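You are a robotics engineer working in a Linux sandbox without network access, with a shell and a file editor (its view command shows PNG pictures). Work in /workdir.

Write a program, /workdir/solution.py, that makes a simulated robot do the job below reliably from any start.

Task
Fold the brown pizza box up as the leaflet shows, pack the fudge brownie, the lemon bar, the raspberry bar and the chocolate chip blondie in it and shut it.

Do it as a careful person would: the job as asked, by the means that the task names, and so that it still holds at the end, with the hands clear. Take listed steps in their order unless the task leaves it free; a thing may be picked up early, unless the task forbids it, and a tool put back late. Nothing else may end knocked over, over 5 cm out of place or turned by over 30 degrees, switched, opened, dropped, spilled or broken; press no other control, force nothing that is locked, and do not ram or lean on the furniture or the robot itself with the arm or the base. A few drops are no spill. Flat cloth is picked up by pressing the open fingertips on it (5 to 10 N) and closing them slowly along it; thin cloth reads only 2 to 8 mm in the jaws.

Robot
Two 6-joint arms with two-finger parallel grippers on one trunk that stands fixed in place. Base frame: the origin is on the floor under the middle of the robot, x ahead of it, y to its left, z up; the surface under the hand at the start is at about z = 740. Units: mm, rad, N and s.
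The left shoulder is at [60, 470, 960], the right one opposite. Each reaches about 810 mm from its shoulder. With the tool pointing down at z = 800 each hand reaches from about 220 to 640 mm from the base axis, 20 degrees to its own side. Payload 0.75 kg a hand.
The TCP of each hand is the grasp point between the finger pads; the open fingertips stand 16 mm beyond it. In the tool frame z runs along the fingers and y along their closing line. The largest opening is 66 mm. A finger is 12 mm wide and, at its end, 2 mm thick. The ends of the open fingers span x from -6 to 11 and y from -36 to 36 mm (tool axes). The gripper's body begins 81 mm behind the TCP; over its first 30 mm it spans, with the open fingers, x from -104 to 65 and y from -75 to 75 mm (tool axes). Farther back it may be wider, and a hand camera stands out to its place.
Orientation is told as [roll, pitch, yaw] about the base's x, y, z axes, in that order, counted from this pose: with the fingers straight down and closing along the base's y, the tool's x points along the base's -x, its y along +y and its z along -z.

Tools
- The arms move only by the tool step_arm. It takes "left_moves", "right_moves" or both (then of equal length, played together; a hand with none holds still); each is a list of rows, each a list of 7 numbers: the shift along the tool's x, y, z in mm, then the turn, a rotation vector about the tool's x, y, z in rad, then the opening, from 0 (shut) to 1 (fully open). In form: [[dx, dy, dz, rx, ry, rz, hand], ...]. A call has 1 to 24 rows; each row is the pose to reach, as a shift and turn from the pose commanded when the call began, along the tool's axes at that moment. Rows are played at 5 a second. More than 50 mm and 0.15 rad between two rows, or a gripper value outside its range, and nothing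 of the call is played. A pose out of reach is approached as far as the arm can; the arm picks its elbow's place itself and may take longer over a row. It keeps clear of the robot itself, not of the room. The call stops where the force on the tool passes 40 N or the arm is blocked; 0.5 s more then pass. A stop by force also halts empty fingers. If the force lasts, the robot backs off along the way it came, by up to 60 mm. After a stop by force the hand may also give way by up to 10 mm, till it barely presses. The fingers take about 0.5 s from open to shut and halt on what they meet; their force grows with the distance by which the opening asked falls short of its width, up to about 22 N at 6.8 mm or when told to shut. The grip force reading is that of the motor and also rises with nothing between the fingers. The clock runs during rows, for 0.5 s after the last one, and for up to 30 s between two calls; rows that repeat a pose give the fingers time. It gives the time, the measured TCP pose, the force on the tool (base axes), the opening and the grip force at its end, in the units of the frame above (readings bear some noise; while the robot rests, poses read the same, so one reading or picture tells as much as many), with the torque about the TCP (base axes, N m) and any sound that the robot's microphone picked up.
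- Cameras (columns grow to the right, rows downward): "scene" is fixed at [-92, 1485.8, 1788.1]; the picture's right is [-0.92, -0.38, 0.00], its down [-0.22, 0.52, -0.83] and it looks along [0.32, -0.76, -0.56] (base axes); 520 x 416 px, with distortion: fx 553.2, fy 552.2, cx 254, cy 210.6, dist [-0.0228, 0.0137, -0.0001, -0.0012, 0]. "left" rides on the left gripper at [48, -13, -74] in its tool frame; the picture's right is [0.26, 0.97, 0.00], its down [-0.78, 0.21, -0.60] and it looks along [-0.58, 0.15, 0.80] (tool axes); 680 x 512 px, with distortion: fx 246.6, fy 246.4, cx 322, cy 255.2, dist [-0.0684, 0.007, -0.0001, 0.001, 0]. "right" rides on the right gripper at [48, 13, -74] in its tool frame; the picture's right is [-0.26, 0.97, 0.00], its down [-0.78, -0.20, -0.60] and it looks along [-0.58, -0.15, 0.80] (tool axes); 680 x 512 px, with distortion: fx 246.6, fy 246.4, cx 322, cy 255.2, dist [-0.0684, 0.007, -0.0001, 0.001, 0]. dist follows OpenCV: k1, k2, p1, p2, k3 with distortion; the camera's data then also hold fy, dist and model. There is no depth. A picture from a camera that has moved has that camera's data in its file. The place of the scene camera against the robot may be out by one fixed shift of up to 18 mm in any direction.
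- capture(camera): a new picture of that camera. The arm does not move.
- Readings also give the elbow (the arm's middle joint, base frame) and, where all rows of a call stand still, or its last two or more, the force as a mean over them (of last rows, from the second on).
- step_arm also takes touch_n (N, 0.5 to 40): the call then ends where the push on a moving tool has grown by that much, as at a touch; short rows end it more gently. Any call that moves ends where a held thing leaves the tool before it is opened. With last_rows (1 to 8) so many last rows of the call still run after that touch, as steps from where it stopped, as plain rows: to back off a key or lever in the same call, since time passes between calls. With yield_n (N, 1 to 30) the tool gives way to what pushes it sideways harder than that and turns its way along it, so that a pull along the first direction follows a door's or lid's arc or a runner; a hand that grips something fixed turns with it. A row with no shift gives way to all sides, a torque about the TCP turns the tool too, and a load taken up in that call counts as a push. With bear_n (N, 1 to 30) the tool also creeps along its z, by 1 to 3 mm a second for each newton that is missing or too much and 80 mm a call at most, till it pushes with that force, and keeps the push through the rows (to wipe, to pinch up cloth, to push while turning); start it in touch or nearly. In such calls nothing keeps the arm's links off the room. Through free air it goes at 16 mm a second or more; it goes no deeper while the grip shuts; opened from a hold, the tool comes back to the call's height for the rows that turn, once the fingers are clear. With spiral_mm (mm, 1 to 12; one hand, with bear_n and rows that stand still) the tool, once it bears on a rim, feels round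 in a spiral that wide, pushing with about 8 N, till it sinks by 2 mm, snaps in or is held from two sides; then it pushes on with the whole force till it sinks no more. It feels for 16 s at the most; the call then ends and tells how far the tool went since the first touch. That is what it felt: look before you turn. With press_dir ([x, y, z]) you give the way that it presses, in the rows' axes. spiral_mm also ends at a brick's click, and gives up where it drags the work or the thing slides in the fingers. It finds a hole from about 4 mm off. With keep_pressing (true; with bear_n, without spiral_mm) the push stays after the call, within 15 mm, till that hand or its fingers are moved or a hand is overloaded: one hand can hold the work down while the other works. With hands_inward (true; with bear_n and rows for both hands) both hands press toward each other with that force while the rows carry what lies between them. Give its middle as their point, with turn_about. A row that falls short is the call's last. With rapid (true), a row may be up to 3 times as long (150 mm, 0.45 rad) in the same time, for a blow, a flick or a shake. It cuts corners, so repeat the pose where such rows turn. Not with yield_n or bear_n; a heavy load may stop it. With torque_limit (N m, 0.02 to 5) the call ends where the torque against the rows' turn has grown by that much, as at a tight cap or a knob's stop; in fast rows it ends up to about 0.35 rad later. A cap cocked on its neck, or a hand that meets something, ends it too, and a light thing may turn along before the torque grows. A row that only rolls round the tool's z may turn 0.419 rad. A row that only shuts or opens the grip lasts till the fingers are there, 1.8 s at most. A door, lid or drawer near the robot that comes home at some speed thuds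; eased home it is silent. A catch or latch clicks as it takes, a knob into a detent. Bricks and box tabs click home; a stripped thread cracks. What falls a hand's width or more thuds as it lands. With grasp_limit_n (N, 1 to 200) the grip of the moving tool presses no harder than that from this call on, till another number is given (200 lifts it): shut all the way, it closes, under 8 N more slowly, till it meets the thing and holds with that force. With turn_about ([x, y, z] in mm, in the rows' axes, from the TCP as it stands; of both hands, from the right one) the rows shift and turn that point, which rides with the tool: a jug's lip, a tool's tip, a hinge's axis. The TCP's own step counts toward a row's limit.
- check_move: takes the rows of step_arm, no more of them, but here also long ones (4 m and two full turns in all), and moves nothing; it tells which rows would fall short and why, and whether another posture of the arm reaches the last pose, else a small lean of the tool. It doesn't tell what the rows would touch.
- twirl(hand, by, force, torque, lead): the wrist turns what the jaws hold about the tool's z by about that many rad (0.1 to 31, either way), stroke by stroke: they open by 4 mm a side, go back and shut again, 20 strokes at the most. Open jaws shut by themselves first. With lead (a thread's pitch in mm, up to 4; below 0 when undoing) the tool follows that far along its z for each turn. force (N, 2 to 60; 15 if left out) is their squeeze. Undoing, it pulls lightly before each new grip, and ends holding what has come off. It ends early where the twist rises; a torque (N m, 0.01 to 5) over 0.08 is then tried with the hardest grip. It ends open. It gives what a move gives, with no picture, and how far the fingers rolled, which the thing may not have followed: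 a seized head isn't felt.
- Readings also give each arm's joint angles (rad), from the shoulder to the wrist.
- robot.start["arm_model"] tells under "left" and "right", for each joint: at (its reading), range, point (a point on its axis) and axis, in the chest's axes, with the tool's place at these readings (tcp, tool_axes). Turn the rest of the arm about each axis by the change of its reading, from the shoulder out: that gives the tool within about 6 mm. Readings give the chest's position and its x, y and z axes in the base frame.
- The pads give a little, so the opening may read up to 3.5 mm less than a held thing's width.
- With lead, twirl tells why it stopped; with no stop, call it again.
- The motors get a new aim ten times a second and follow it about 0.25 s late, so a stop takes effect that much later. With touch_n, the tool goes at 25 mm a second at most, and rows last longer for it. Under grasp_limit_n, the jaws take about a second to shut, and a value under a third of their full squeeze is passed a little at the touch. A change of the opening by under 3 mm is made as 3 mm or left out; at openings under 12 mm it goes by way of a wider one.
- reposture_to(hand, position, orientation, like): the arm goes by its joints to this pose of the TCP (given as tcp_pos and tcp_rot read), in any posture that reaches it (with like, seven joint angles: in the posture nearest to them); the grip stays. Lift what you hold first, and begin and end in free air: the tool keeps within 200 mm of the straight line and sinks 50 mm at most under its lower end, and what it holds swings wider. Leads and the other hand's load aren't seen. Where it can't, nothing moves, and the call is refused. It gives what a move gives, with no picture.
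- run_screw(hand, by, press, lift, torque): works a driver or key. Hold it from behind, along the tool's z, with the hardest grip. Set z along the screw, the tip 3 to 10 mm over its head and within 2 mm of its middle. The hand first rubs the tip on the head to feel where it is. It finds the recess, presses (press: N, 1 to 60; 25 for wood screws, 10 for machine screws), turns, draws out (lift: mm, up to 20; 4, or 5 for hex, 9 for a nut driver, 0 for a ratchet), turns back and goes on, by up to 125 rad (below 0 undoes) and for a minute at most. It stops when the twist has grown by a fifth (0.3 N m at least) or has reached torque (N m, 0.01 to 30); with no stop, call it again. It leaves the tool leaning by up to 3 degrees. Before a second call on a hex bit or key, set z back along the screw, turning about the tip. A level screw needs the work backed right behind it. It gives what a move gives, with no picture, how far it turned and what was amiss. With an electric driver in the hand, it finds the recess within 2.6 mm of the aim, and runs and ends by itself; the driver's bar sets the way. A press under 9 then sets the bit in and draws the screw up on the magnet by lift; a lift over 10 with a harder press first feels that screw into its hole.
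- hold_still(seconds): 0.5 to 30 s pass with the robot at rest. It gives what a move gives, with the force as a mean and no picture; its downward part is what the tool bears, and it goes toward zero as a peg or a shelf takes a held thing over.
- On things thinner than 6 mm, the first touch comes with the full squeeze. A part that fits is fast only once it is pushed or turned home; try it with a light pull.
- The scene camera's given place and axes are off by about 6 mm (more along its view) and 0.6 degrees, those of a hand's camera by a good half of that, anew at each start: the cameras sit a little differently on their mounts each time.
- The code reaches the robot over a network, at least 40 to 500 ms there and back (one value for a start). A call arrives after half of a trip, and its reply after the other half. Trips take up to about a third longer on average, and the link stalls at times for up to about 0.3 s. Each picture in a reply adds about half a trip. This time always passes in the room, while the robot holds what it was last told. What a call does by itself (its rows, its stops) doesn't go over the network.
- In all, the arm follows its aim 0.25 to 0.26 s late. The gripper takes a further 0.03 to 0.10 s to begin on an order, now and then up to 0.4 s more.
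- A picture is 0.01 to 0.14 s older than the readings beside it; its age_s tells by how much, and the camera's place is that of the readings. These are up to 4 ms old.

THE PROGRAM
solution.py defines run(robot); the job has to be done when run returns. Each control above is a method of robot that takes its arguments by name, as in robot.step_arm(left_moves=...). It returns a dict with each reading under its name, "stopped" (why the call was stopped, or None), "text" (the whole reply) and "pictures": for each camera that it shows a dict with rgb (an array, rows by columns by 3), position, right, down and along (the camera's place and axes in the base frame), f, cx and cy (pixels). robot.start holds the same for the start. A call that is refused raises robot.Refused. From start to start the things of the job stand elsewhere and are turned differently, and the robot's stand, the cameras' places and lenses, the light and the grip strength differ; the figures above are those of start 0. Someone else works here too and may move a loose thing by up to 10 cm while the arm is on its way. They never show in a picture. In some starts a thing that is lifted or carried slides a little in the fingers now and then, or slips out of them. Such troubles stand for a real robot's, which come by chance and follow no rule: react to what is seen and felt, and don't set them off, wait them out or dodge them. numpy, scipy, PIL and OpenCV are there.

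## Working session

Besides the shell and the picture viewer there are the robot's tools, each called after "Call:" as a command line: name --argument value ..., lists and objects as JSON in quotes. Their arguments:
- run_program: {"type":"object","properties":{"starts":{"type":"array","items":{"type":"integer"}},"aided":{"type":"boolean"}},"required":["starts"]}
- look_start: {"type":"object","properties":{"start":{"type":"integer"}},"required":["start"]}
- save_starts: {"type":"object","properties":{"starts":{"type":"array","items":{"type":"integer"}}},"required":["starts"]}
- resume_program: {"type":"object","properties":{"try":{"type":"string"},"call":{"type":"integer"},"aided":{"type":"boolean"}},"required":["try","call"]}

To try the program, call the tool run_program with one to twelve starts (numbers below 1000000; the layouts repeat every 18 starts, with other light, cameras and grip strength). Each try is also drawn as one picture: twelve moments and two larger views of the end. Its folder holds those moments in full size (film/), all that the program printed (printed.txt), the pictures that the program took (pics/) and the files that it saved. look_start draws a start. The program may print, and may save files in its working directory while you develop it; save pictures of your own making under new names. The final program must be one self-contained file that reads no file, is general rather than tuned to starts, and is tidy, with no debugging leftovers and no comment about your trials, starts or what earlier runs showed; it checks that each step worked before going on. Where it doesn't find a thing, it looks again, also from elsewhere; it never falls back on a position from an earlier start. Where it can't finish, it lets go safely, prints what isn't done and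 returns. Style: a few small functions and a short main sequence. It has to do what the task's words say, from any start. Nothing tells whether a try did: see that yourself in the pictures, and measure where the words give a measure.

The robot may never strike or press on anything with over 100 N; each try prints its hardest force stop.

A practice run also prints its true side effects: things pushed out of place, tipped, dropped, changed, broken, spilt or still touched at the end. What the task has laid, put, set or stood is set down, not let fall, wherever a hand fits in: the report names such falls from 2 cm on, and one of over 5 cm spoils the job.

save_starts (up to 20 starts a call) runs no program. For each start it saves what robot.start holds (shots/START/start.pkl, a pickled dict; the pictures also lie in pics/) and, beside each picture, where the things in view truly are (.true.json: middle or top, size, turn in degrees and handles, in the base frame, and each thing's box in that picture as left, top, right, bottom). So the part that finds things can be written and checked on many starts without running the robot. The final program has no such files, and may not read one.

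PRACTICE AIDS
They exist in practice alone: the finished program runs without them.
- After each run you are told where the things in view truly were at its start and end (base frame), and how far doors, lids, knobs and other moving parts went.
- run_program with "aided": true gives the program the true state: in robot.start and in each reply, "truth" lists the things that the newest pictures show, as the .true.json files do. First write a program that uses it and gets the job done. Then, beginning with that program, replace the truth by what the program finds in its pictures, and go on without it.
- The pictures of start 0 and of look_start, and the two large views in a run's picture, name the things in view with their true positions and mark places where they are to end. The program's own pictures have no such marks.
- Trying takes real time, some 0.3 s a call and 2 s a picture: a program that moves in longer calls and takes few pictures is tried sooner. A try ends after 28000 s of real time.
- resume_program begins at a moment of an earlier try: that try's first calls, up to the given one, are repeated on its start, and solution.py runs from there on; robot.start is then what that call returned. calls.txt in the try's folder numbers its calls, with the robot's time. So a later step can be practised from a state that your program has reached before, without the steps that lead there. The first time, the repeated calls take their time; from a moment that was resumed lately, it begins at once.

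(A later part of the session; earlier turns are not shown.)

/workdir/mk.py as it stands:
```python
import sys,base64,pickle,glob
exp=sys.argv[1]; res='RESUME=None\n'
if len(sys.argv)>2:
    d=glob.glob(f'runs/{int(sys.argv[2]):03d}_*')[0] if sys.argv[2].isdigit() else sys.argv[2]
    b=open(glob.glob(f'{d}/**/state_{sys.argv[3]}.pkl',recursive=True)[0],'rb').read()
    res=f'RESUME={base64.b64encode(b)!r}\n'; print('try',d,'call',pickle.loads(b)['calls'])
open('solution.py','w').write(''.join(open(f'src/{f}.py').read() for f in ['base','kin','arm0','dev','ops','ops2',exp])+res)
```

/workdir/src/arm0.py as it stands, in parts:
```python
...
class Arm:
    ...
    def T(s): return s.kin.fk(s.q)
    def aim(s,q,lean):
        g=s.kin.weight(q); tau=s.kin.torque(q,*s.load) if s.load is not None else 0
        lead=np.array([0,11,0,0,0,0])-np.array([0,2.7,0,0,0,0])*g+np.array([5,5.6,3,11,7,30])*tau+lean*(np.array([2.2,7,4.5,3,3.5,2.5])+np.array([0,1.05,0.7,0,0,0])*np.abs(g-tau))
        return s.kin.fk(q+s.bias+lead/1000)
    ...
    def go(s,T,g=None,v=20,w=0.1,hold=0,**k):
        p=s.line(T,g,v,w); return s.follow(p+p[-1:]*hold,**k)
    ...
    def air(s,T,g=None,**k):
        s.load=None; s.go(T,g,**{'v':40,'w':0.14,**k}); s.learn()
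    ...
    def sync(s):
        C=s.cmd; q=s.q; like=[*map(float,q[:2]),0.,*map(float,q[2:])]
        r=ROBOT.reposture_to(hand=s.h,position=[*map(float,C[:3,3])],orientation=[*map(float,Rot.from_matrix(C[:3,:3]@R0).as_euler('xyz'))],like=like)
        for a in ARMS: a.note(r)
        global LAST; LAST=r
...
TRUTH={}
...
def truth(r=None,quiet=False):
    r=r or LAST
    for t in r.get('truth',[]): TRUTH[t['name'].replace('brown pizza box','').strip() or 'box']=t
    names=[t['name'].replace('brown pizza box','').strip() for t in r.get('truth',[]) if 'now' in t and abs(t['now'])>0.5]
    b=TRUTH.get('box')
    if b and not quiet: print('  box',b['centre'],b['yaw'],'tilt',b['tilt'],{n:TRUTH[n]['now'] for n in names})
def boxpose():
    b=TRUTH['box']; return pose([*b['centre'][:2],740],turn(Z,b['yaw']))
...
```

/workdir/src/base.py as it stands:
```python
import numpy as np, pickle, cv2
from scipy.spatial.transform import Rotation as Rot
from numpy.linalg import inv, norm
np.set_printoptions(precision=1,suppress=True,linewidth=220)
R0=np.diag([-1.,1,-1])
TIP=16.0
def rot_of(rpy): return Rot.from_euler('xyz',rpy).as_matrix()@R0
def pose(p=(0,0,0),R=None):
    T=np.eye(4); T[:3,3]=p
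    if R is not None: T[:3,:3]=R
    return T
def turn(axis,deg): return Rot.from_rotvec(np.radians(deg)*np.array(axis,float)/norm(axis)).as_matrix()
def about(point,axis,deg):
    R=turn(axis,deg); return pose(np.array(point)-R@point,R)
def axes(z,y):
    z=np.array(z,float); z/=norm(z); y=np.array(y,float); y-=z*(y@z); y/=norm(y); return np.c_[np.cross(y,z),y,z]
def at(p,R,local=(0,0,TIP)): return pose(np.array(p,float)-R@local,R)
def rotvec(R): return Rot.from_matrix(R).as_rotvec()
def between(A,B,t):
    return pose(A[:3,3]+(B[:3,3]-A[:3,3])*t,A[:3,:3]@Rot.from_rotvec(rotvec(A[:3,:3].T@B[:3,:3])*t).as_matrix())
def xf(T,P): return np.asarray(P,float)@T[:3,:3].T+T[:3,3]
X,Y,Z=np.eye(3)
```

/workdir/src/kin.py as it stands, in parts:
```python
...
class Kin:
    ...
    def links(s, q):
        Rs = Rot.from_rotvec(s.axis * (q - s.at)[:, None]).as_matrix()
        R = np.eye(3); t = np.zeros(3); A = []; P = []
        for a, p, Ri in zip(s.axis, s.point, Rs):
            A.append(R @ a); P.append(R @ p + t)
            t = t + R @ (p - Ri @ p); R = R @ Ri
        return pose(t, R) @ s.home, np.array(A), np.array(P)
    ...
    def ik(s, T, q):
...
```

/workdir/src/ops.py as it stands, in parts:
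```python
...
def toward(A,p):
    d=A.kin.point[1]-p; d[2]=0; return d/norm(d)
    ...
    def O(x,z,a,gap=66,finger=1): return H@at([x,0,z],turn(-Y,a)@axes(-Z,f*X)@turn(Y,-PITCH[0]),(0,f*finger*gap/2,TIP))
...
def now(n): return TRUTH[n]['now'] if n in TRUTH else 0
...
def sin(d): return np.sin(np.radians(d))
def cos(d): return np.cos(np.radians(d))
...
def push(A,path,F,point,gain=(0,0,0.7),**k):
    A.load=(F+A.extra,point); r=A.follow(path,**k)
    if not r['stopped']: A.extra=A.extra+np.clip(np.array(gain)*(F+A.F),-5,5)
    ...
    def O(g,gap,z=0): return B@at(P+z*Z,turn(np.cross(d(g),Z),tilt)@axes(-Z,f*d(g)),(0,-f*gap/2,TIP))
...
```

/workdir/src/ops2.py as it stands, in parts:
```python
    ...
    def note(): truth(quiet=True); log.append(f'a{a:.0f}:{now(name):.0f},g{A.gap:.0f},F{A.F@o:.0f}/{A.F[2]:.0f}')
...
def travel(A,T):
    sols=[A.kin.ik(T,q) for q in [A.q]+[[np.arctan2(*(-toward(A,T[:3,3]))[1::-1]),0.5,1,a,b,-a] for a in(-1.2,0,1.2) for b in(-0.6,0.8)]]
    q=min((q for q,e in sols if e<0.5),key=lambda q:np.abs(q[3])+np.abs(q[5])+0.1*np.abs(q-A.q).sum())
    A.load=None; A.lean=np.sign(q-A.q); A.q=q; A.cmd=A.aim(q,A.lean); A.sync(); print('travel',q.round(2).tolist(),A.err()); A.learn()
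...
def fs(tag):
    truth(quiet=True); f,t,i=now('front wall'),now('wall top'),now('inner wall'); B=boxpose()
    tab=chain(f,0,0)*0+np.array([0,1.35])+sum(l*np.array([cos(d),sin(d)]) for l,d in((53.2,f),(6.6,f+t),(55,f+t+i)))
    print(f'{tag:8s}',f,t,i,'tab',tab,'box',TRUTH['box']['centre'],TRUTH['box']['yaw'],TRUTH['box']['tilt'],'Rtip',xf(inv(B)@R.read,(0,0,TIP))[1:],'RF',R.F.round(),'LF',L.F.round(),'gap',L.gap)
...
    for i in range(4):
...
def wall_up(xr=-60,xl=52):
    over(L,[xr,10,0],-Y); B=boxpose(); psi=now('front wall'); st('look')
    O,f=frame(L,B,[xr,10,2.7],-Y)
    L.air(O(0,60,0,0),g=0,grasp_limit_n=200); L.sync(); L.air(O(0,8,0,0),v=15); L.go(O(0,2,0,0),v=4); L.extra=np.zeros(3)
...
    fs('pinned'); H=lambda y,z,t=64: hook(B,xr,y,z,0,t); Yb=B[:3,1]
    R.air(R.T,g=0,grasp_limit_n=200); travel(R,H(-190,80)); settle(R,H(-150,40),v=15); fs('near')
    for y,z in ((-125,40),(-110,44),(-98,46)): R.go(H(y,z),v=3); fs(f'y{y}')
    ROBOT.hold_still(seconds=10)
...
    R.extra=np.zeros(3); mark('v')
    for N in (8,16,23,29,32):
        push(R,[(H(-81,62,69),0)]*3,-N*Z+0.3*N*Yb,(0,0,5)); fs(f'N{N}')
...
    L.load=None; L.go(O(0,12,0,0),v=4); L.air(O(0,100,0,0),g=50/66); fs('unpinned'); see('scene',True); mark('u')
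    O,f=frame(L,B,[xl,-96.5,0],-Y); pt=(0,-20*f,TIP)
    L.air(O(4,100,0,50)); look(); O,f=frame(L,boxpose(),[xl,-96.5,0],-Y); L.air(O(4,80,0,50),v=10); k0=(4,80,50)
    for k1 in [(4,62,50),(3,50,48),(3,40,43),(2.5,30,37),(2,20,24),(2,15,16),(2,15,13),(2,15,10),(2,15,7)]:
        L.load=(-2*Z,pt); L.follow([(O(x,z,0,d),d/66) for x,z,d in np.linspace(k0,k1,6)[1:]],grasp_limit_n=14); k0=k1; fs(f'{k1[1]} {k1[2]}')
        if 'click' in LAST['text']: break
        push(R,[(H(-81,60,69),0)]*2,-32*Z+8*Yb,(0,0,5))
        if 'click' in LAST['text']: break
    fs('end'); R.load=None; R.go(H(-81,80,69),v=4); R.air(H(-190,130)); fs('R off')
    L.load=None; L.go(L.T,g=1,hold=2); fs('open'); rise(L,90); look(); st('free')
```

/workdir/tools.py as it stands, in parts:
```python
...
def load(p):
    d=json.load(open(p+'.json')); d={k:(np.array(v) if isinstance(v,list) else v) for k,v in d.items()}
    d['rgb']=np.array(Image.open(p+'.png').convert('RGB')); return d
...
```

```bash
cd /workdir && head -30 $(ls -d runs/* | tail -1)/printed.txt | cut -c1-200
```

```text
look    e [0 0 0] F [ 3 -2 -2] gap 66.0 box [409 229 742] -7 0 lfe=85 ls=87 fw=50 lbe=69 iw=71 rs=89 rbe=81 rfe=86
pinned   50.1 -0.5 70.7 tab [10.7 94.7] box [409.0, 229.0, 741.0] -7.0 0 Rtip [-537.5  262.3] RF [-0.  0. -0.] LF [-5.  4. 27.] gap 0.0
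travel [0.93, 0.67, 1.85, -0.87, -0.63, 2.09] [ -2.    0.5 -10.4]
near     50.1 -0.5 70.7 tab [10.7 94.7] box [409.0, 229.0, 741.0] -7.0 0 Rtip [-152.4   45.2] RF [-2. -4.  2.] LF [-3.  4. 32.] gap 0.0
y-125    50.1 -0.5 70.7 tab [10.7 94.7] box [409.0, 229.0, 741.0] -7.0 0 Rtip [-124.3   38.2] RF [-2. -4.  2.] LF [-3.  4. 30.] gap 0.0
y-110    69.7 -0.5 70.7 tab [-21.3  92.8] box [409.0, 229.0, 741.0] -7.0 0 Rtip [-110.4   39.9] RF [-2. -5.  3.] LF [-2.  4. 29.] gap 0.0
y-98     90.0 -0.5 70.7 tab [-51.7  79.8] box [409.0, 229.0, 741.0] -7.0 0 Rtip [-98.8  42.4] RF [-2. -7.  1.] LF [-2.  4. 29.] gap 0.0
-99 58   89.1 -0.5 70.7 tab [-50.5  80.6] box [409.0, 229.0, 741.0] -7.0 0 Rtip [-99.6  51.6] RF [ 2.  2. -4.] LF [-2.  5. 28.] gap 0.0
-97 66   90.5 -0.5 70.7 tab [-52.4  79.3] box [409.0, 229.0, 741.0] -7.0 0 Rtip [-98.7  58.5] RF [ 1. -2. -2.] LF [-1.  5. 28.] gap 0.0
-88 67   91.2 -0.5 70.7 tab [-53.3  78.7] box [410.0, 230.0, 741.0] -7.0 0 Rtip [-97.4  51.1] RF [ -6. -24.   2.] LF [-3.  7. 31.] gap 0.0
-81 66   91.2 -0.5 70.8 tab [-53.4  78.6] box [412.0, 234.0, 741.0] -6.0 0 Rtip [-97.3  45.7] RF [ -6. -31.   3.] LF [-2. 12. 34.] gap 0.0
== mark v 683
N8       91.1 -0.5 70.8 tab [-53.2  78.7] box [412.0, 234.0, 741.0] -6.0 0 Rtip [-97.2  37.9] RF [ -7. -30.  15.] LF [ 0. 10. 28.] gap 0.0
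   ! ['stopped in row 3 (right hand): the force on the tool passed its limit at 40 N (the readings are from after the stop); the commanded pose is now the measured one']
N16      86.5 -0.5 70.9 tab [-46.9  82.6] box [412.0, 237.0, 741.0] -6.0 0 Rtip [-100.   38.] RF [-0. -3.  5.] LF [1. 1. 1.] gap 0.0
N23      74.0 -0.5 71.0 tab [-28.2  90.8] box [413.0, 249.0, 741.0] -7.0 0 Rtip [-107.    38.2] RF [-1. -4.  0.] LF [1. 1. 1.] gap 0.0
N29      55.8 0.1 76.0 tab [-3.1 91.8] box [414.0, 259.0, 742.0] -8.0 0 Rtip [-117.9   37.8] RF [-2. -9. 17.] LF [-0. -1.  0.] gap 0.0
N32      55.5 0.1 76.0 tab [-2.7 91.8] box [414.0, 259.0, 742.0] -8.0 0 Rtip [-117.9   37.5] RF [-0. -5. 23.] LF [0. 0. 0.] gap 0.0
unpinned 55.4 0.1 76.0 tab [-2.5 91.8] box [414.0, 259.0, 742.0] -8.0 0 Rtip [-117.8   37.3] RF [-1. -9. 27.] LF [ 1. -1. -3.] gap 50.3
== mark u 691
62 50    53.6 2.1 107.0 tab [-17.2  66. ] box [415.0, 260.0, 742.0] -9.0 0 Rtip [-120.1   37.4] RF [-2. -9. 28.] LF [ 1. -1.  2.] gap 50.2
   ! ['stopped in row 2 (right hand): the force on the tool passed its limit at 49 N (the readings are from after the stop); the commanded pose is now the measured one']
50 48    52.0 2.8 110.9 tab [-16.7  62.3] box [417.0, 261.0, 742.0] -9.0 0 Rtip [-121.2   38. ] RF [2. 0. 1.] LF [-2.  0.  4.] gap 47.2
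40 43    51.6 2.9 112.2 tab [-16.6  61.1] box [421.0, 262.0, 746.0] -10.0 3 Rtip [-123.9   37. ] RF [ 1.  2. 25.] LF [-6.  6. 13.] gap 43.7
   ! ['stopped in row 2 (right hand): the force on the tool passed its limit at 43 N (the readings are from after the stop); the commanded pose is now the measured one']
30 37    48.3 3.0 112.9 tab [-13.4  61.2] box [423.0, 262.0, 742.0] -10.0 0 Rtip [-124.    37.6] RF [ 1. -2.  0.] LF [-2.  2.  3.] gap 38.1
   ! ['stopped in row 1 (right hand): the force on the tool passed its limit at 40 N (the readings are from after the stop); the commanded pose is now the measured one']
20 24    49.0 3.1 113.0 tab [-14.2  60.9] box [423.0, 263.0, 741.0] -10.0 0 Rtip [-124.7   37.6] RF [0. 1. 0.] LF [-2.  1.  3.] gap 34.3
15 16    46.0 -0.0 118.5 tab [-11.5  59.1] box [455.0, 267.0, 811.0] -26.0 46 Rtip [-155.1   38.6] RF [ 1.  0. -1.] LF [-8.  6. 23.] gap 19.8
15 13    46.9 -0.0 117.9 tab [-12.2  59.4] box [455.0, 266.0, 812.0] -26.0 47 Rtip [-154.2   38.5] RF [-1. -2.  2.] LF [-7.  5. 22.] gap 19.5
```

```bash
cd /workdir && python - <<'EOF'
s=open('src/ops2.py').read()
s=s.replace("def wall_up(","""def settle(A,T,g=None,tol=1.0,**k):
    for i in range(4):
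        A.air(T,g,**k); e=xf(A.read,(0,0,TIP))-xf(T,(0,0,TIP)); print('   settle',e)
        if norm(e)<tol: break
def wall_up(""")
s=s.replace("R.air(H(-150,44),v=15); fs('near')","settle(R,H(-150,40),v=15); fs('near')")
s=s.replace("for y,z,t in ((-99,58,67),(-97,66,69),(-88,67,69),(-81,66,69)): R.go(H(y,z,t),v=3); fs(f'{y} {z}')",
"R.go(H(-101,56,67),v=3); settle(R,H(-100,68,69),v=3,tol=1.5); fs('above'); R.go(H(-90,68,69),v=3); fs('in'); R.go(H(-81,67,69),v=3); fs('in')\n    if R.F@Yb<-18: return")
s=s.replace("fs(f'N{N}')\n    L.load=None; L.go(O(0,12","fs(f'N{N}')\n    if now('front wall')<85: return\n    L.load=None; L.go(O(0,12")
s=s.replace("    for i in range(2): push(L,[(O(0,0,0,0),0)]*2,-20*Z,(0,0,TIP))","    for i in range(2): push(L,[(O(0,0,0,0),0)]*2,-16*Z,(0,0,TIP))")
open('src/ops2.py','w').write(s)
EOF
python mk.py e9 58 f
```

```text
try runs/058_start0 call 664
```

Call:
resume_program --try "runs/058_start0" --call 664 --aided true

```text
start 0: the program ran to its end; ended at 1527 s after 25 calls; force stops 0; side effects: shoe basket was pushed out of place; bake box is still touched; bake box roll is still touched; bake box inner is still touched; picture: runs/078_start0/film.png
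truly, at the start (base frame, mm): brown pizza box middle [458.0, 199.0, 741.0], turned 17.0 degrees; fudge brownie middle [595.0, -283.0, 754.0], turned 74.0 degrees; brown pizza box inside top [457.0, 201.0, 743.0], turned 17.0 degrees; lemon bar middle [619.0, -213.0, 754.0], turned 72.0 degrees; raspberry bar middle [491.0, -247.0, 754.0], turned 70.0 degrees; chocolate chip blondie middle [515.0, -177.0, 754.0], turned 68.0 degrees; brown pizza box left front ear middle [380.0, 48.0, 741.0], turned to -0.0 degrees (shut 90.0, open 0.0); brown pizza box left side middle [345.0, 165.0, 741.0], turned to 0.0 degrees (shut 90.0, open 0.0); brown pizza box front wall middle [493.0, 81.0, 741.0], turned to -0.0 degrees (shut 90.0, open 0.0); brown pizza box left back ear middle [309.0, 282.0, 741.0], turned to 0.0 degrees (shut 90.0, open 0.0); brown pizza box wall top middle [502.0, 52.0, 741.0], turned to -0.0 degrees (shut 90.0, open 0.0); brown pizza box inner wall middle [510.0, 24.0, 741.0], turned to -0.0 degrees (shut 90.0, open 0.0); air vent middle [360.0, -395.0, 751.0], turned -90.0 degrees; bottle collar middle [450.0, -395.0, 752.0], turned -90.0 degrees; small baking sheet middle [555.0, -230.0, 746.0], turned 71.0 degrees; brown pizza box back wall middle [422.0, 317.0, 741.0], turned to -0.0 degrees (shut 90.0, open 0.0)
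truly, at the end (base frame, mm): brown pizza box middle [411.0, 235.0, 741.0], turned -6.0 degrees; fudge brownie middle [595.0, -283.0, 754.0], turned 74.0 degrees; brown pizza box inside top [411.0, 237.0, 743.0], turned -6.0 degrees; lemon bar middle [619.0, -213.0, 754.0], turned 72.0 degrees; raspberry bar middle [491.0, -247.0, 754.0], turned 70.0 degrees; chocolate chip blondie middle [515.0, -177.0, 754.0], turned 68.0 degrees; brown pizza box left side middle [318.0, 246.0, 768.0], turned to 85.1 degrees (shut 90.0, open 0.0); brown pizza box left front ear middle [335.0, 163.0, 770.0], turned to 116.3 degrees (shut 90.0, open 0.0); brown pizza box wall top middle [400.0, 142.0, 798.0], turned to 14.4 degrees (shut 90.0, open 0.0); brown pizza box front wall middle [400.0, 140.0, 768.0], turned to 92.0 degrees (shut 90.0, open 0.0); brown pizza box inner wall middle [403.0, 169.0, 798.0], turned to 79.3 degrees (shut 90.0, open 0.0); brown pizza box left back ear middle [356.0, 346.0, 770.0], turned to 68.8 degrees (shut 90.0, open 0.0); brown pizza box back wall middle [425.0, 358.0, 741.0], turned to 0.0 degrees (shut 90.0, open 0.0); brown pizza box right front ear middle [476.0, 156.0, 769.0], turned to 139.6 degrees (shut 90.0, open 0.0); brown pizza box right back ear middle [485.0, 325.0, 769.0], turned to 81.4 degrees (shut 90.0, open 0.0); brown pizza box right side middle [503.0, 225.0, 768.0], turned to 87.9 degrees (shut 90.0, open 0.0)
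truly, parts that move: brown pizza box left front ear turns from 90 (shut) to 0 (open) degrees: -0 at the start, -0 to 116.3 on the way, 116.3 at the end; brown pizza box left side turns from 90 (shut) to 0 (open) degrees: 0 at the start, 0 to 86.8 on the way, 85.1 at the end; brown pizza box front wall turns from 90 (shut) to 0 (open) degrees: -0 at the start, -0 to 92 on the way, 92 at the end; brown pizza box left back ear turns from 90 (shut) to 0 (open) degrees: 0 at the start, 0 to 68.8 on the way, 68.8 at the end; brown pizza box wall top turns from 90 (shut) to 0 (open) degrees: -0 at the start, -0.5 to 14.4 on the way, 14.4 at the end; brown pizza box inner wall turns from 90 (shut) to 0 (open) degrees: -0 at the start, -0 to 79.3 on the way, 79.3 at the end; brown pizza box back wall turns from 90 (shut) to 0 (open) degrees: -0 at the start, -0 to -0 on the way, 0 at the end; brown pizza box right front ear turns from 90 (shut) to 0 (open) degrees: 86.5 at the start, 86.5 to 139.6 on the way, 139.6 at the end
look    e [0 0 0] F [ 3 -2 -2] gap 66.0 box [409 229 742] -7 0 lfe=85 ls=87 fw=50 lbe=69 iw=71 rs=89 rbe=81 rfe=86
pinned   50.1 -0.5 70.7 tab [10.7 94.7] box [409.0, 229.0, 741.0] -7.0 0 Rtip [-537.5  262.3] RF [-0.  0. -0.] LF [-1.  2. 25.] gap 0.0
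travel [0.93, 0.67, 1.85, -0.87, -0.63, 2.09] [ -2.1  -0.2 -10.8]
   settle [-0.6 -2.1  1.5]
   settle [ 0.8  0.9 -0.5]
   settle [-1.2  0.1 -3.1]
   settle [-1.4  0.4 -2. ]
near     50.0 -0.5 70.7 tab [10.8 94.7] box [409.0, 229.0, 741.0] -7.0 0 Rtip [-149.8   38. ] RF [ 1.  2. -3.] LF [-0.  2. 26.] gap 0.0
y-125    53.6 -0.5 70.7 tab [ 4.9 95.2] box [409.0, 229.0, 741.0] -7.0 0 Rtip [-125.1   44.2] RF [-2. -4.  2.] LF [ 0.  2. 25.] gap 0.0
y-110    73.5 -0.5 70.7 tab [-27.3  91.2] box [409.0, 229.0, 741.0] -7.0 0 Rtip [-109.7   47.1] RF [-3. -6.  1.] LF [-0.  1. 23.] gap 0.0
y-98     89.0 -0.5 70.7 tab [-50.3  80.7] box [409.0, 229.0, 741.0] -7.0 0 Rtip [-99.5  48.9] RF [-2. -7.  1.] LF [-0.  1. 25.] gap 0.0
   settle [ 2.3 -1.4  0.2]
   settle [0.9 0.5 3.3]
   settle [-0.2  1.3  3.1]
   settle [0.7 1.6 2.8]
above    89.9 -0.4 70.7 tab [-51.6  79.8] box [409.0, 229.0, 741.0] -7.0 0 Rtip [-98.3  70.8] RF [ 0. -1.  5.] LF [ 1.  2. 23.] gap 0.0
in       91.5 10.7 70.7 tab [-57.4  67.8] box [409.0, 230.0, 741.0] -7.0 0 Rtip [-95.   70.9] RF [ -5. -23.  11.] LF [-1.  4. 25.] gap 0.0
in       91.9 14.4 79.3 tab [-58.4  55.5] box [411.0, 235.0, 741.0] -6.0 0 Rtip [-92.2  70.6] RF [ -6. -30.  15.] LF [-0. 11. 30.] gap 0.0
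```

```bash
cd /workdir && head -26 $(ls -d runs/* | tail -1)/printed.txt | cut -c1-200
```

```text
look    e [0 0 0] F [ 3 -2 -2] gap 66.0 box [409 229 742] -7 0 lfe=85 ls=87 fw=50 lbe=69 iw=71 rs=89 rbe=81 rfe=86
pinned   50.1 -0.5 70.7 tab [10.7 94.7] box [409.0, 229.0, 741.0] -7.0 0 Rtip [-537.5  262.3] RF [-0.  0. -0.] LF [-1.  2. 25.] gap 0.0
travel [0.93, 0.67, 1.85, -0.87, -0.63, 2.09] [ -2.1  -0.2 -10.8]
   settle [-0.6 -2.1  1.5]
   settle [ 0.8  0.9 -0.5]
   settle [-1.2  0.1 -3.1]
   settle [-1.4  0.4 -2. ]
near     50.0 -0.5 70.7 tab [10.8 94.7] box [409.0, 229.0, 741.0] -7.0 0 Rtip [-149.8   38. ] RF [ 1.  2. -3.] LF [-0.  2. 26.] gap 0.0
y-125    53.6 -0.5 70.7 tab [ 4.9 95.2] box [409.0, 229.0, 741.0] -7.0 0 Rtip [-125.1   44.2] RF [-2. -4.  2.] LF [ 0.  2. 25.] gap 0.0
y-110    73.5 -0.5 70.7 tab [-27.3  91.2] box [409.0, 229.0, 741.0] -7.0 0 Rtip [-109.7   47.1] RF [-3. -6.  1.] LF [-0.  1. 23.] gap 0.0
y-98     89.0 -0.5 70.7 tab [-50.3  80.7] box [409.0, 229.0, 741.0] -7.0 0 Rtip [-99.5  48.9] RF [-2. -7.  1.] LF [-0.  1. 25.] gap 0.0
   settle [ 2.3 -1.4  0.2]
   settle [0.9 0.5 3.3]
   settle [-0.2  1.3  3.1]
   settle [0.7 1.6 2.8]
above    89.9 -0.4 70.7 tab [-51.6  79.8] box [409.0, 229.0, 741.0] -7.0 0 Rtip [-98.3  70.8] RF [ 0. -1.  5.] LF [ 1.  2. 23.] gap 0.0
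in       91.5 10.7 70.7 tab [-57.4  67.8] box [409.0, 230.0, 741.0] -7.0 0 Rtip [-95.   70.9] RF [ -5. -23.  11.] LF [-1.  4. 25.] gap 0.0
in       91.9 14.4 79.3 tab [-58.4  55.5] box [411.0, 235.0, 741.0] -6.0 0 Rtip [-92.2  70.6] RF [ -6. -30.  15.] LF [-0. 11. 30.] gap 0.0
```

```bash
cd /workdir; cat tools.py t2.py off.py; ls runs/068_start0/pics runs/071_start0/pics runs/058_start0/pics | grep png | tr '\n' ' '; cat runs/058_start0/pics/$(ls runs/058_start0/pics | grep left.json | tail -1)
```

```text
import numpy as np, json, cv2
from PIL import Image
from scipy.spatial.transform import Rotation as Rot
def load(p):
    d=json.load(open(p+'.json')); d={k:(np.array(v) if isinstance(v,list) else v) for k,v in d.items()}
    d['rgb']=np.array(Image.open(p+'.png').convert('RGB')); return d
def camT(pic):
    T=np.eye(4); R=np.c_[pic['right'],pic['down'],pic['along']]; u,_,vt=np.linalg.svd(R); T[:3,:3]=u@vt; T[:3,3]=pic['position']; return T
def proj(pic,T,P):
    Q=(np.asarray(P,float)-T[:3,3])@T[:3,:3]
    x=Q[...,0]/Q[...,2]; y=Q[...,1]/Q[...,2]; k1,k2,p1,p2,k3=pic['dist']; r2=x*x+y*y
    s=1+k1*r2+k2*r2*r2
    return np.stack([pic['f']*(x*s+2*p1*x*y+p2*(r2+2*x*x))+pic['cx'],pic['fy']*(y*s+p1*(r2+2*y*y)+2*p2*x*y)+pic['cy']],-1)
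def boxT(x,y,yaw,z=740):
    T=np.eye(4); T[:3,:3]=Rot.from_euler('z',yaw,degrees=True).as_matrix(); T[:3,3]=[x,y,z]; return T
def rect(pic,T,xr=(-170,170),yr=(-240,410),z=3,s=2):
    X,Y=np.meshgrid(np.arange(xr[0]*s,xr[1]*s)/s,np.arange(yr[0]*s,yr[1]*s)/s,indexing='ij')
    uv=proj(pic,T,np.stack([X,Y,np.full_like(X,z)],-1)).astype(np.float32)
    return cv2.remap(pic['rgb'],uv[...,0],uv[...,1],cv2.INTER_CUBIC)
def sheet(files,out='v/a.png',cols=2,scale=1.0):
    ims=[Image.open(f).convert('RGB') if isinstance(f,str) else Image.fromarray(f) for f in files]
    w=int(max(i.size[0] for i in ims)*scale); h=int(max(i.size[1] for i in ims)*scale)
    W=Image.new('RGB',(w*cols,h*((len(ims)+cols-1)//cols)))
    for j,i in enumerate(ims): W.paste(i.resize((int(i.size[0]*scale),int(i.size[1]*scale)),Image.LANCZOS),(w*(j%cols),h*(j//cols)))
    W.save(out)
from tools import *
import glob,pickle
from scipy.optimize import least_squares
from scipy.ndimage import map_coordinates, gaussian_filter
np.set_printoptions(precision=1,suppress=True,linewidth=200)
segs=[((144.7,-90),(144.7,90)),((142.5,98),(142.5,130)),((142.5,-130),(142.5,-98)),((130,154),(98,154)),((98,-154),(130,-154)),((86.3,-205),(86.3,-160)),((0,-209),(30,-209)),((131,212),(131,306)),((65,377.5),(0,377.5))]
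crease=[((91.4,-85),(91.4,85)),((0,-96.5),(25,-96.5)),((0,96.7),(85,96.7)),((0,149.8),(80,149.8))]
def samples(segs):
    P=[];N=[];I=[]
    for i,(a,b) in enumerate(segs):
        a=np.array(a,float);b=np.array(b,float);d=b-a;L=np.linalg.norm(d);n=np.array([d[1],-d[0]])/L
        for sg in(1,-1):
            for t in np.linspace(0,1,int(L/4)+2):
                p=a+t*d;P.append([p[0]*sg,p[1],2.6]);N.append([n[0]*sg,n[1],0]);I.append(i)
    return np.array(P),np.array(N),np.array(I)
P,N,I=samples(segs)
def fit(pic,T):
    rgb=pic['rgb'].astype(np.float32); br=gaussian_filter(np.log((rgb[...,0]+8)/(rgb[...,2]+8)),0.7); V=rgb.max(-1)
    bl=gaussian_filter(np.log(rgb[...,2]+8),0.7)
    for rad in (20,12,6,3,2):
        s=np.linspace(-rad,rad,41); uv=proj(pic,T,P[:,None]+s[None,:,None]*N[:,None])
        ok=((uv>3)&(uv<[676,508])).all((1,2))&(((P-T[:3,3])@T[:3,2])>30)
        b=map_coordinates(bl,[uv[...,1],uv[...,0]],order=1); v=map_coordinates(V,[uv[...,1],uv[...,0]],order=1); c=map_coordinates(br,[uv[...,1],uv[...,0]],order=1)
        g=np.gradient(b,axis=1); k=g.argmax(1); ok&=(c[:,0]>0.3)&(c[:,-1]<0.25)&(v[:,-1]>100)
        w=np.clip(g-0.5*g.max(1,keepdims=True),0,None); off=(w*s).sum(1)/(w.sum(1)+1e-9)
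        tgt=proj(pic,T,P+off[:,None]*N)[ok]; tn=proj(pic,T,P+np.cross(N,[0,0,1]))-proj(pic,T,P); tn/=np.linalg.norm(tn,axis=1)[:,None]; nn=np.c_[tn[:,1],-tn[:,0]][ok]
        def app(x):
            D=np.eye(4); D[:3,:3]=Rot.from_rotvec(x[3:]/300).as_matrix(); D[:3,3]=x[:3]; return T@D
        x=least_squares(lambda x:np.r_[((proj(pic,app(x),P[ok])-tgt)*nn).sum(1),x*0.02],np.zeros(6),loss='soft_l1',f_scale=0.7).x
        T=app(x)
    return T,off,ok
B=boxT(458,199,17); out=[]
fs=sorted(glob.glob('runs/002_start0/pics/*left.png'))+sorted(glob.glob('runs/003_start0/pics/*left.png'))[1:]
R=[]
for f in fs:
    p=load(f[:-4]); T0=np.linalg.inv(B)@camT(p); T,off,ok=fit(p,T0)
    d=B@T; print(f[-12:],ok.sum(),d[:3,3]-p['position'],np.degrees(Rot.from_matrix(d[:3,:3]@camT(p)[:3,:3].T).as_rotvec()),[round(float(np.median(off[ok&(I==i)])),1) if (ok&(I==i)).sum()>3 else None for i in range(len(segs))])
    R.append((p,T))
pickle.dump(R,open('v/fits.pkl','wb'))
acc=[]
for i,(p,T) in enumerate(R):
    if i in (0,9,10,11): continue
    for flip in (0,1):
        im=rect(p,T,xr=(-160,160),yr=(-225,390),z=2.6,s=3).astype(np.float32)
        X,Y=np.meshgrid(np.arange(-480,480)/3,np.arange(-675,1170)/3,indexing='ij'); d=np.sqrt((X-T[0,3])**2+(Y-T[1,3])**2+T[2,3]**2)
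        from scipy.ndimage import binary_erosion,binary_closing
        good=binary_erosion(gaussian_filter(im.max(-1),5)>85,iterations=8)
        w=good/(d/200)**8
        if flip: im=np.roll(im[::-1],1,0); w=np.roll(w[::-1],1,0)
        acc.append((im*w[...,None],w))
im=sum(a for a,_ in acc)/(sum(w for _,w in acc)[...,None]+1e-9)
im=np.ascontiguousarray(im[470:].astype(np.uint8))
im=np.vstack([im[:,:1000],im[:,845:]]); im=cv2.resize(im,None,fx=1.5,fy=1.5,interpolation=cv2.INTER_CUBIC)
Image.fromarray(im).save('v/a.png')
for s in range(18):
    d={}
    for t in json.load(open(f'shots/{s}/pics/000_scene.true.json'))['things']: d[t['name']]=t
    b=d['brown pizza box']; B=boxT(*b['centre'][:2],b['yaw']); p=load(f'shots/{s}/pics/000_left'); T,off,ok=fit(p,np.linalg.inv(B)@camT(p)); d=B@T
    print(s,ok.sum(),d[:3,3]-p['position'],np.degrees(Rot.from_matrix(d[:3,:3]@camT(p)[:3,:3].T).as_rotvec()))
exec(open('/workdir/src/base.py').read()); exec(open('/workdir/src/kin.py').read())
ST=pickle.load(open('/workdir/shots/0/start.pkl','rb'))
KIN={h:Kin(ST['arm_model'][h],np.array([0,0,960.])) for h in('left','right')}
696_left.png 698_left.png 725_left.png 741_left.png 745_left.png 1001_left.png 1024_left.png 1045_left.png 787_left.png 794_left.png 803_left.png 826_left.png 853_left.png 875_left.png 877_left.png 905_left.png 929_left.png 953_left.png 975_left.png 977_left.png 1047_left.png 1049_left.png 1057_left.png 1082_left.png 1091_scene.png 1096_scene.png 1111_scene.png 1114_scene.png {"position": [348.4, 140.3, 939.7], "right": [-0.1382, 0.9904, 0.0015], "down": [0.7972, 0.1104, 0.5936], "along": [0.5877, 0.0832, -0.8048], "f": 246.6, "cx": 322.0, "cy": 255.2, "fy": 246.4, "dist": [-0.0684, 0.007, -0.0001, 0.001, 0], "model": "radial", "age_s": 0.103}
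```

```bash
cd /workdir && python - <<'EOF'
import pickle,json
s=pickle.load(open('shots/4/start.pkl','rb'))
print({k:(type(v).__name__) for k,v in s.items()})
print({k:v for k,v in s['pictures']['left'].items() if k!='rgb'})
print(json.dumps(s['arm_model']))
t=json.load(open(__import__('glob').glob('shots/4/**/*scene.true.json',recursive=True)[0]))
print(t['things'][0]); print([x['name'] for x in t['things']])
EOF
```

```text
{'stopped': 'NoneType', 'text': 'str', 'time_s': 'float', 'left_tcp_pos': 'list', 'left_tcp_rot': 'list', 'left_contact_force': 'list', 'left_moment': 'list', 'left_finger_gap': 'float', 'left_grasp_force': 'float', 'left_joint angles': 'list', 'left_elbow': 'list', 'right_tcp_pos': 'list', 'right_tcp_rot': 'list', 'right_contact_force': 'list', 'right_moment': 'list', 'right_finger_gap': 'float', 'right_grasp_force': 'float', 'right_joint angles': 'list', 'right_elbow': 'list', 'chest position': 'list', 'chest axes': 'list', 'pictures': 'dict', 'arm_model': 'dict'}
{'position': array([ 277. ,  126.6, 1079.1]), 'right': array([-0.2545,  0.967 ,  0.0143]), 'down': array([0.7802, 0.1965, 0.5938]), 'along': array([ 0.5714,  0.1624, -0.8045]), 'f': 246.6, 'cx': 322.0, 'cy': 255.2, 'fy': 246.4, 'dist': array([-0.0684,  0.007 , -0.0001,  0.001 ,  0.    ]), 'model': 'radial', 'age_s': 0.033}
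{"left": {"at": [0.89361, 0.23597, 0.0, 1.44618, -0.00035, 1.47411, 0.89204], "range": [[-3.05433, 3.05433], [-1.81514, 1.22173], [0.0, 0.0], [0.03491, 3.10669], [-3.05433, 3.05433], [-1.8326, 2.19911], [-3.05433, 3.05433]], "point": [[60.0, 470.0, -48.0], [60.0, 470.0, 0.0], [60.0, 470.0, 0.0], [140.2, 370.2, 277.8], [264.8, 215.3, 255.6], [327.0, 137.9, 244.5], [326.1, 139.1, 139.7]], "axis": [[0.0, 0.0, -1.0], [0.7793, 0.6266, 0.0], [0.0, 0.0, 0.0], [0.7793, 0.6266, 0.0], [-0.6227, 0.7745, 0.111], [0.7794, 0.6266, 0.0004], [0.0089, -0.0116, 0.9999]], "slides": [false, false, false, false, false, false, false], "tcp": [325.3, 140.2, 44.7], "tool_axes": [[-1.0, 0.0007, 0.0081], [0.0008, 0.9999, 0.0116], [-0.0081, 0.0116, -0.9999]]}, "right": {"at": [0.62832, 0.18867, 0.0, 1.44932, -0.00017, 1.51617, 0.62535], "range": [[-3.05433, 3.05433], [-1.81514, 1.22173], [0.0, 0.0], [0.03491, 3.10669], [-3.05433, 3.05433], [-1.8326, 2.19911], [-3.05433, 3.05433]], "point": [[60.0, -470.0, -48.1], [60.0, -470.0, 0.0], [60.0, -470.0, 0.0], [152.8, -402.5, 283.5], [314.3, -285.2, 270.1], [395.0, -226.6, 263.4], [393.9, -227.4, 158.7]], "axis": [[0.0, 0.0, 1.0], [-0.5878, 0.809, 0.0], [0.0, 0.0, 0.0], [-0.5878, 0.809, 0.0], [0.8071, 0.5865, -0.0671], [-0.5879, 0.809, -0.0001], [-0.0101, -0.0075, -0.9999]], "slides": [false, false, false, false, false, false, false], "tcp": [393.0, -228.1, 63.7], "tool_axes": [[-1.0, -0.0022, 0.0093], [-0.0023, 1.0, -0.0075], [-0.0093, -0.0075, -0.9999]]}}
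{'name': 'brown pizza box', 'centre': [355.0, 160.0, 741.0], 'size': [183.0, 193.0, 3.0], 'yaw': -21.0, 'tilt': 0, 'foot_top_z': [740.0, 743.0], 'box': [141, 192, 280, 299]}
['brown pizza box', 'fudge brownie', 'brown pizza box inside', 'lemon bar', 'raspberry bar', 'chocolate chip blondie', 'brown pizza box left side', 'brown pizza box front wall', 'small baking sheet', 'brown pizza box wall top', 'brown pizza box left front ear', 'brown pizza box right side', 'brown pizza box back wall', 'brown pizza box inner wall', 'brown pizza box right front ear', 'brown pizza box left back ear']
```

```bash
cd /workdir && cat > src/c1.py <<'EOF'
HAND=np.array([(0,36,16),(0,-36,16),(0,75,-81),(0,-75,-81),(65,0,-70),(-125,30,-105),(-125,-30,-105),(-125,0,-150),(45,0,-200),(-45,0,-200),(0,45,-200),(0,-45,-200)],float)
CAM={'left':pose([48.44,-12.96,-74.09],np.array([[0.2558,-0.7754,-0.5773],[0.9667,0.2052,0.1528],[0,-0.5971,0.8021]])),'right':pose([48.44,12.96,-74.09],np.array([[-0.2558,-0.7754,-0.5773],[0.9667,-0.2052,-0.1528],[0,-0.5971,0.8021]]))}
OUT=np.array([(x*s,y,0) for s in(1,-1) for x,y in((144,0),(143,150),(143,-150),(87,-208),(130,250),(70,377))],float)
def main():
    B=boxpose(); rng=np.random.default_rng(int(abs(B[0,3]*7+B[1,3])+abs(L.read[1,3]*10))); log=[]; servo=[]
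    def rec(A,kind): servo.append((A.h,kind,A.cmd.copy(),A.read.copy(),A.qr.copy(),A.F.copy()))
    for A,other,park,n in((L,R,(300,-420,1060),20),(R,L,(330,520,1100),20)):
        other.air(pose(park,axes(-Z,Y)),g=0); other.sync()
        k=0; rec(A,'start')
        for trial in range(40000):
            if k==n: break
            p=B[:3,3]+rng.uniform([-180,-330 if A is R else -220,80],[150,100 if A is R else 300,290]); d=-toward(A,p); az=np.degrees(np.arctan2(d[1],d[0]))
            tilt=rng.uniform(15,72) if A is R else rng.uniform(0,55); ta=az+(rng.uniform(-40,40) if A is R else rng.uniform(-130,130))
            Rt=turn([-sin(ta),cos(ta),0],-tilt)@turn(Z,az+rng.uniform(-110,110))@R0; T=at(p,Rt); H=xf(T,HAND)
            if H[:,2].min()<815 or H[:,0].max()>min(610,B[0,3]+200) or (H[H[:,0]<200,2]<900).any(): continue
            C=T@CAM[A.h]; Q=(xf(B,OUT)-C[:3,3])@C[:3,:3]; u=Q[:,:2]/Q[:,2:]*240
            if ((Q[:,2]>40)&(abs(u[:,0])<320)&(u[:,1]>-250)&((u[:,1]<0)|(abs(u[:,0])>170)&(u[:,1]<110))).sum()<8: continue
            sols=[A.kin.ik(T,q) for q in [[np.radians(az)*A.kin.axis[0][2],0.5,1,a,b,-a] for a in(-1.2,0,1.2) for b in(-0.6,0.8)]]
            sols=[q for q,e in sols if e<0.5 and abs(q[4])>0.3 and (np.abs(q[:,None]-A.kin.range).min()>0.12) and abs(q[3])<1.9 and abs(q[5])<2.6]
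            if not sols or norm((A.kin.links(sols[0])[2][4]-A.kin.point[1])[:2])<200: continue
            q=min(sols,key=lambda q:np.abs(q-A.q).sum())
            if np.abs(q-A.q).max()>2.2: continue
            old=A.lean,A.q,A.cmd; A.lean=np.sign(q-A.q); A.q=q; A.bias*=0; A.cmd=A.aim(q,A.lean)
            try: A.sync()
            except ROBOT.Refused as e: print('refused',str(e)[:150]); A.lean,A.q,A.cmd=old; continue
            rec(A,'travel'); k+=1
            try:
                for j in range(2):
                    v=rng.normal(size=3); v*=rng.uniform(8,30)/norm(v); v[2]=abs(v[2]) if j==0 else v[2]*0.6
                    A.go(pose(v)@A.T@pose(R=turn(rng.normal(size=3),rng.uniform(0,6))),g=(0,1,0.5)[k%3],v=8); rec(A,'go')
            except RuntimeError: pass
            r=ROBOT.capture(camera=A.h); truth(r,True); A.note(r)
            log.append(dict(h=A.h,read=A.read.copy(),qr=A.qr.copy(),gap=A.gap,box=TRUTH['box'],age=r['pictures'][A.h].get('age_s')))
        A.air(pose([0,0,60])@A.T); travel(A,pose((330,A.kin.point[1][1]*0.9,1080),axes(-Z,Y))); print(A.h,k,trial)
    pickle.dump((log,servo,MODEL),open('cal.pkl','wb'))
EOF
python mk.py c1
```

```text
(no output)
```

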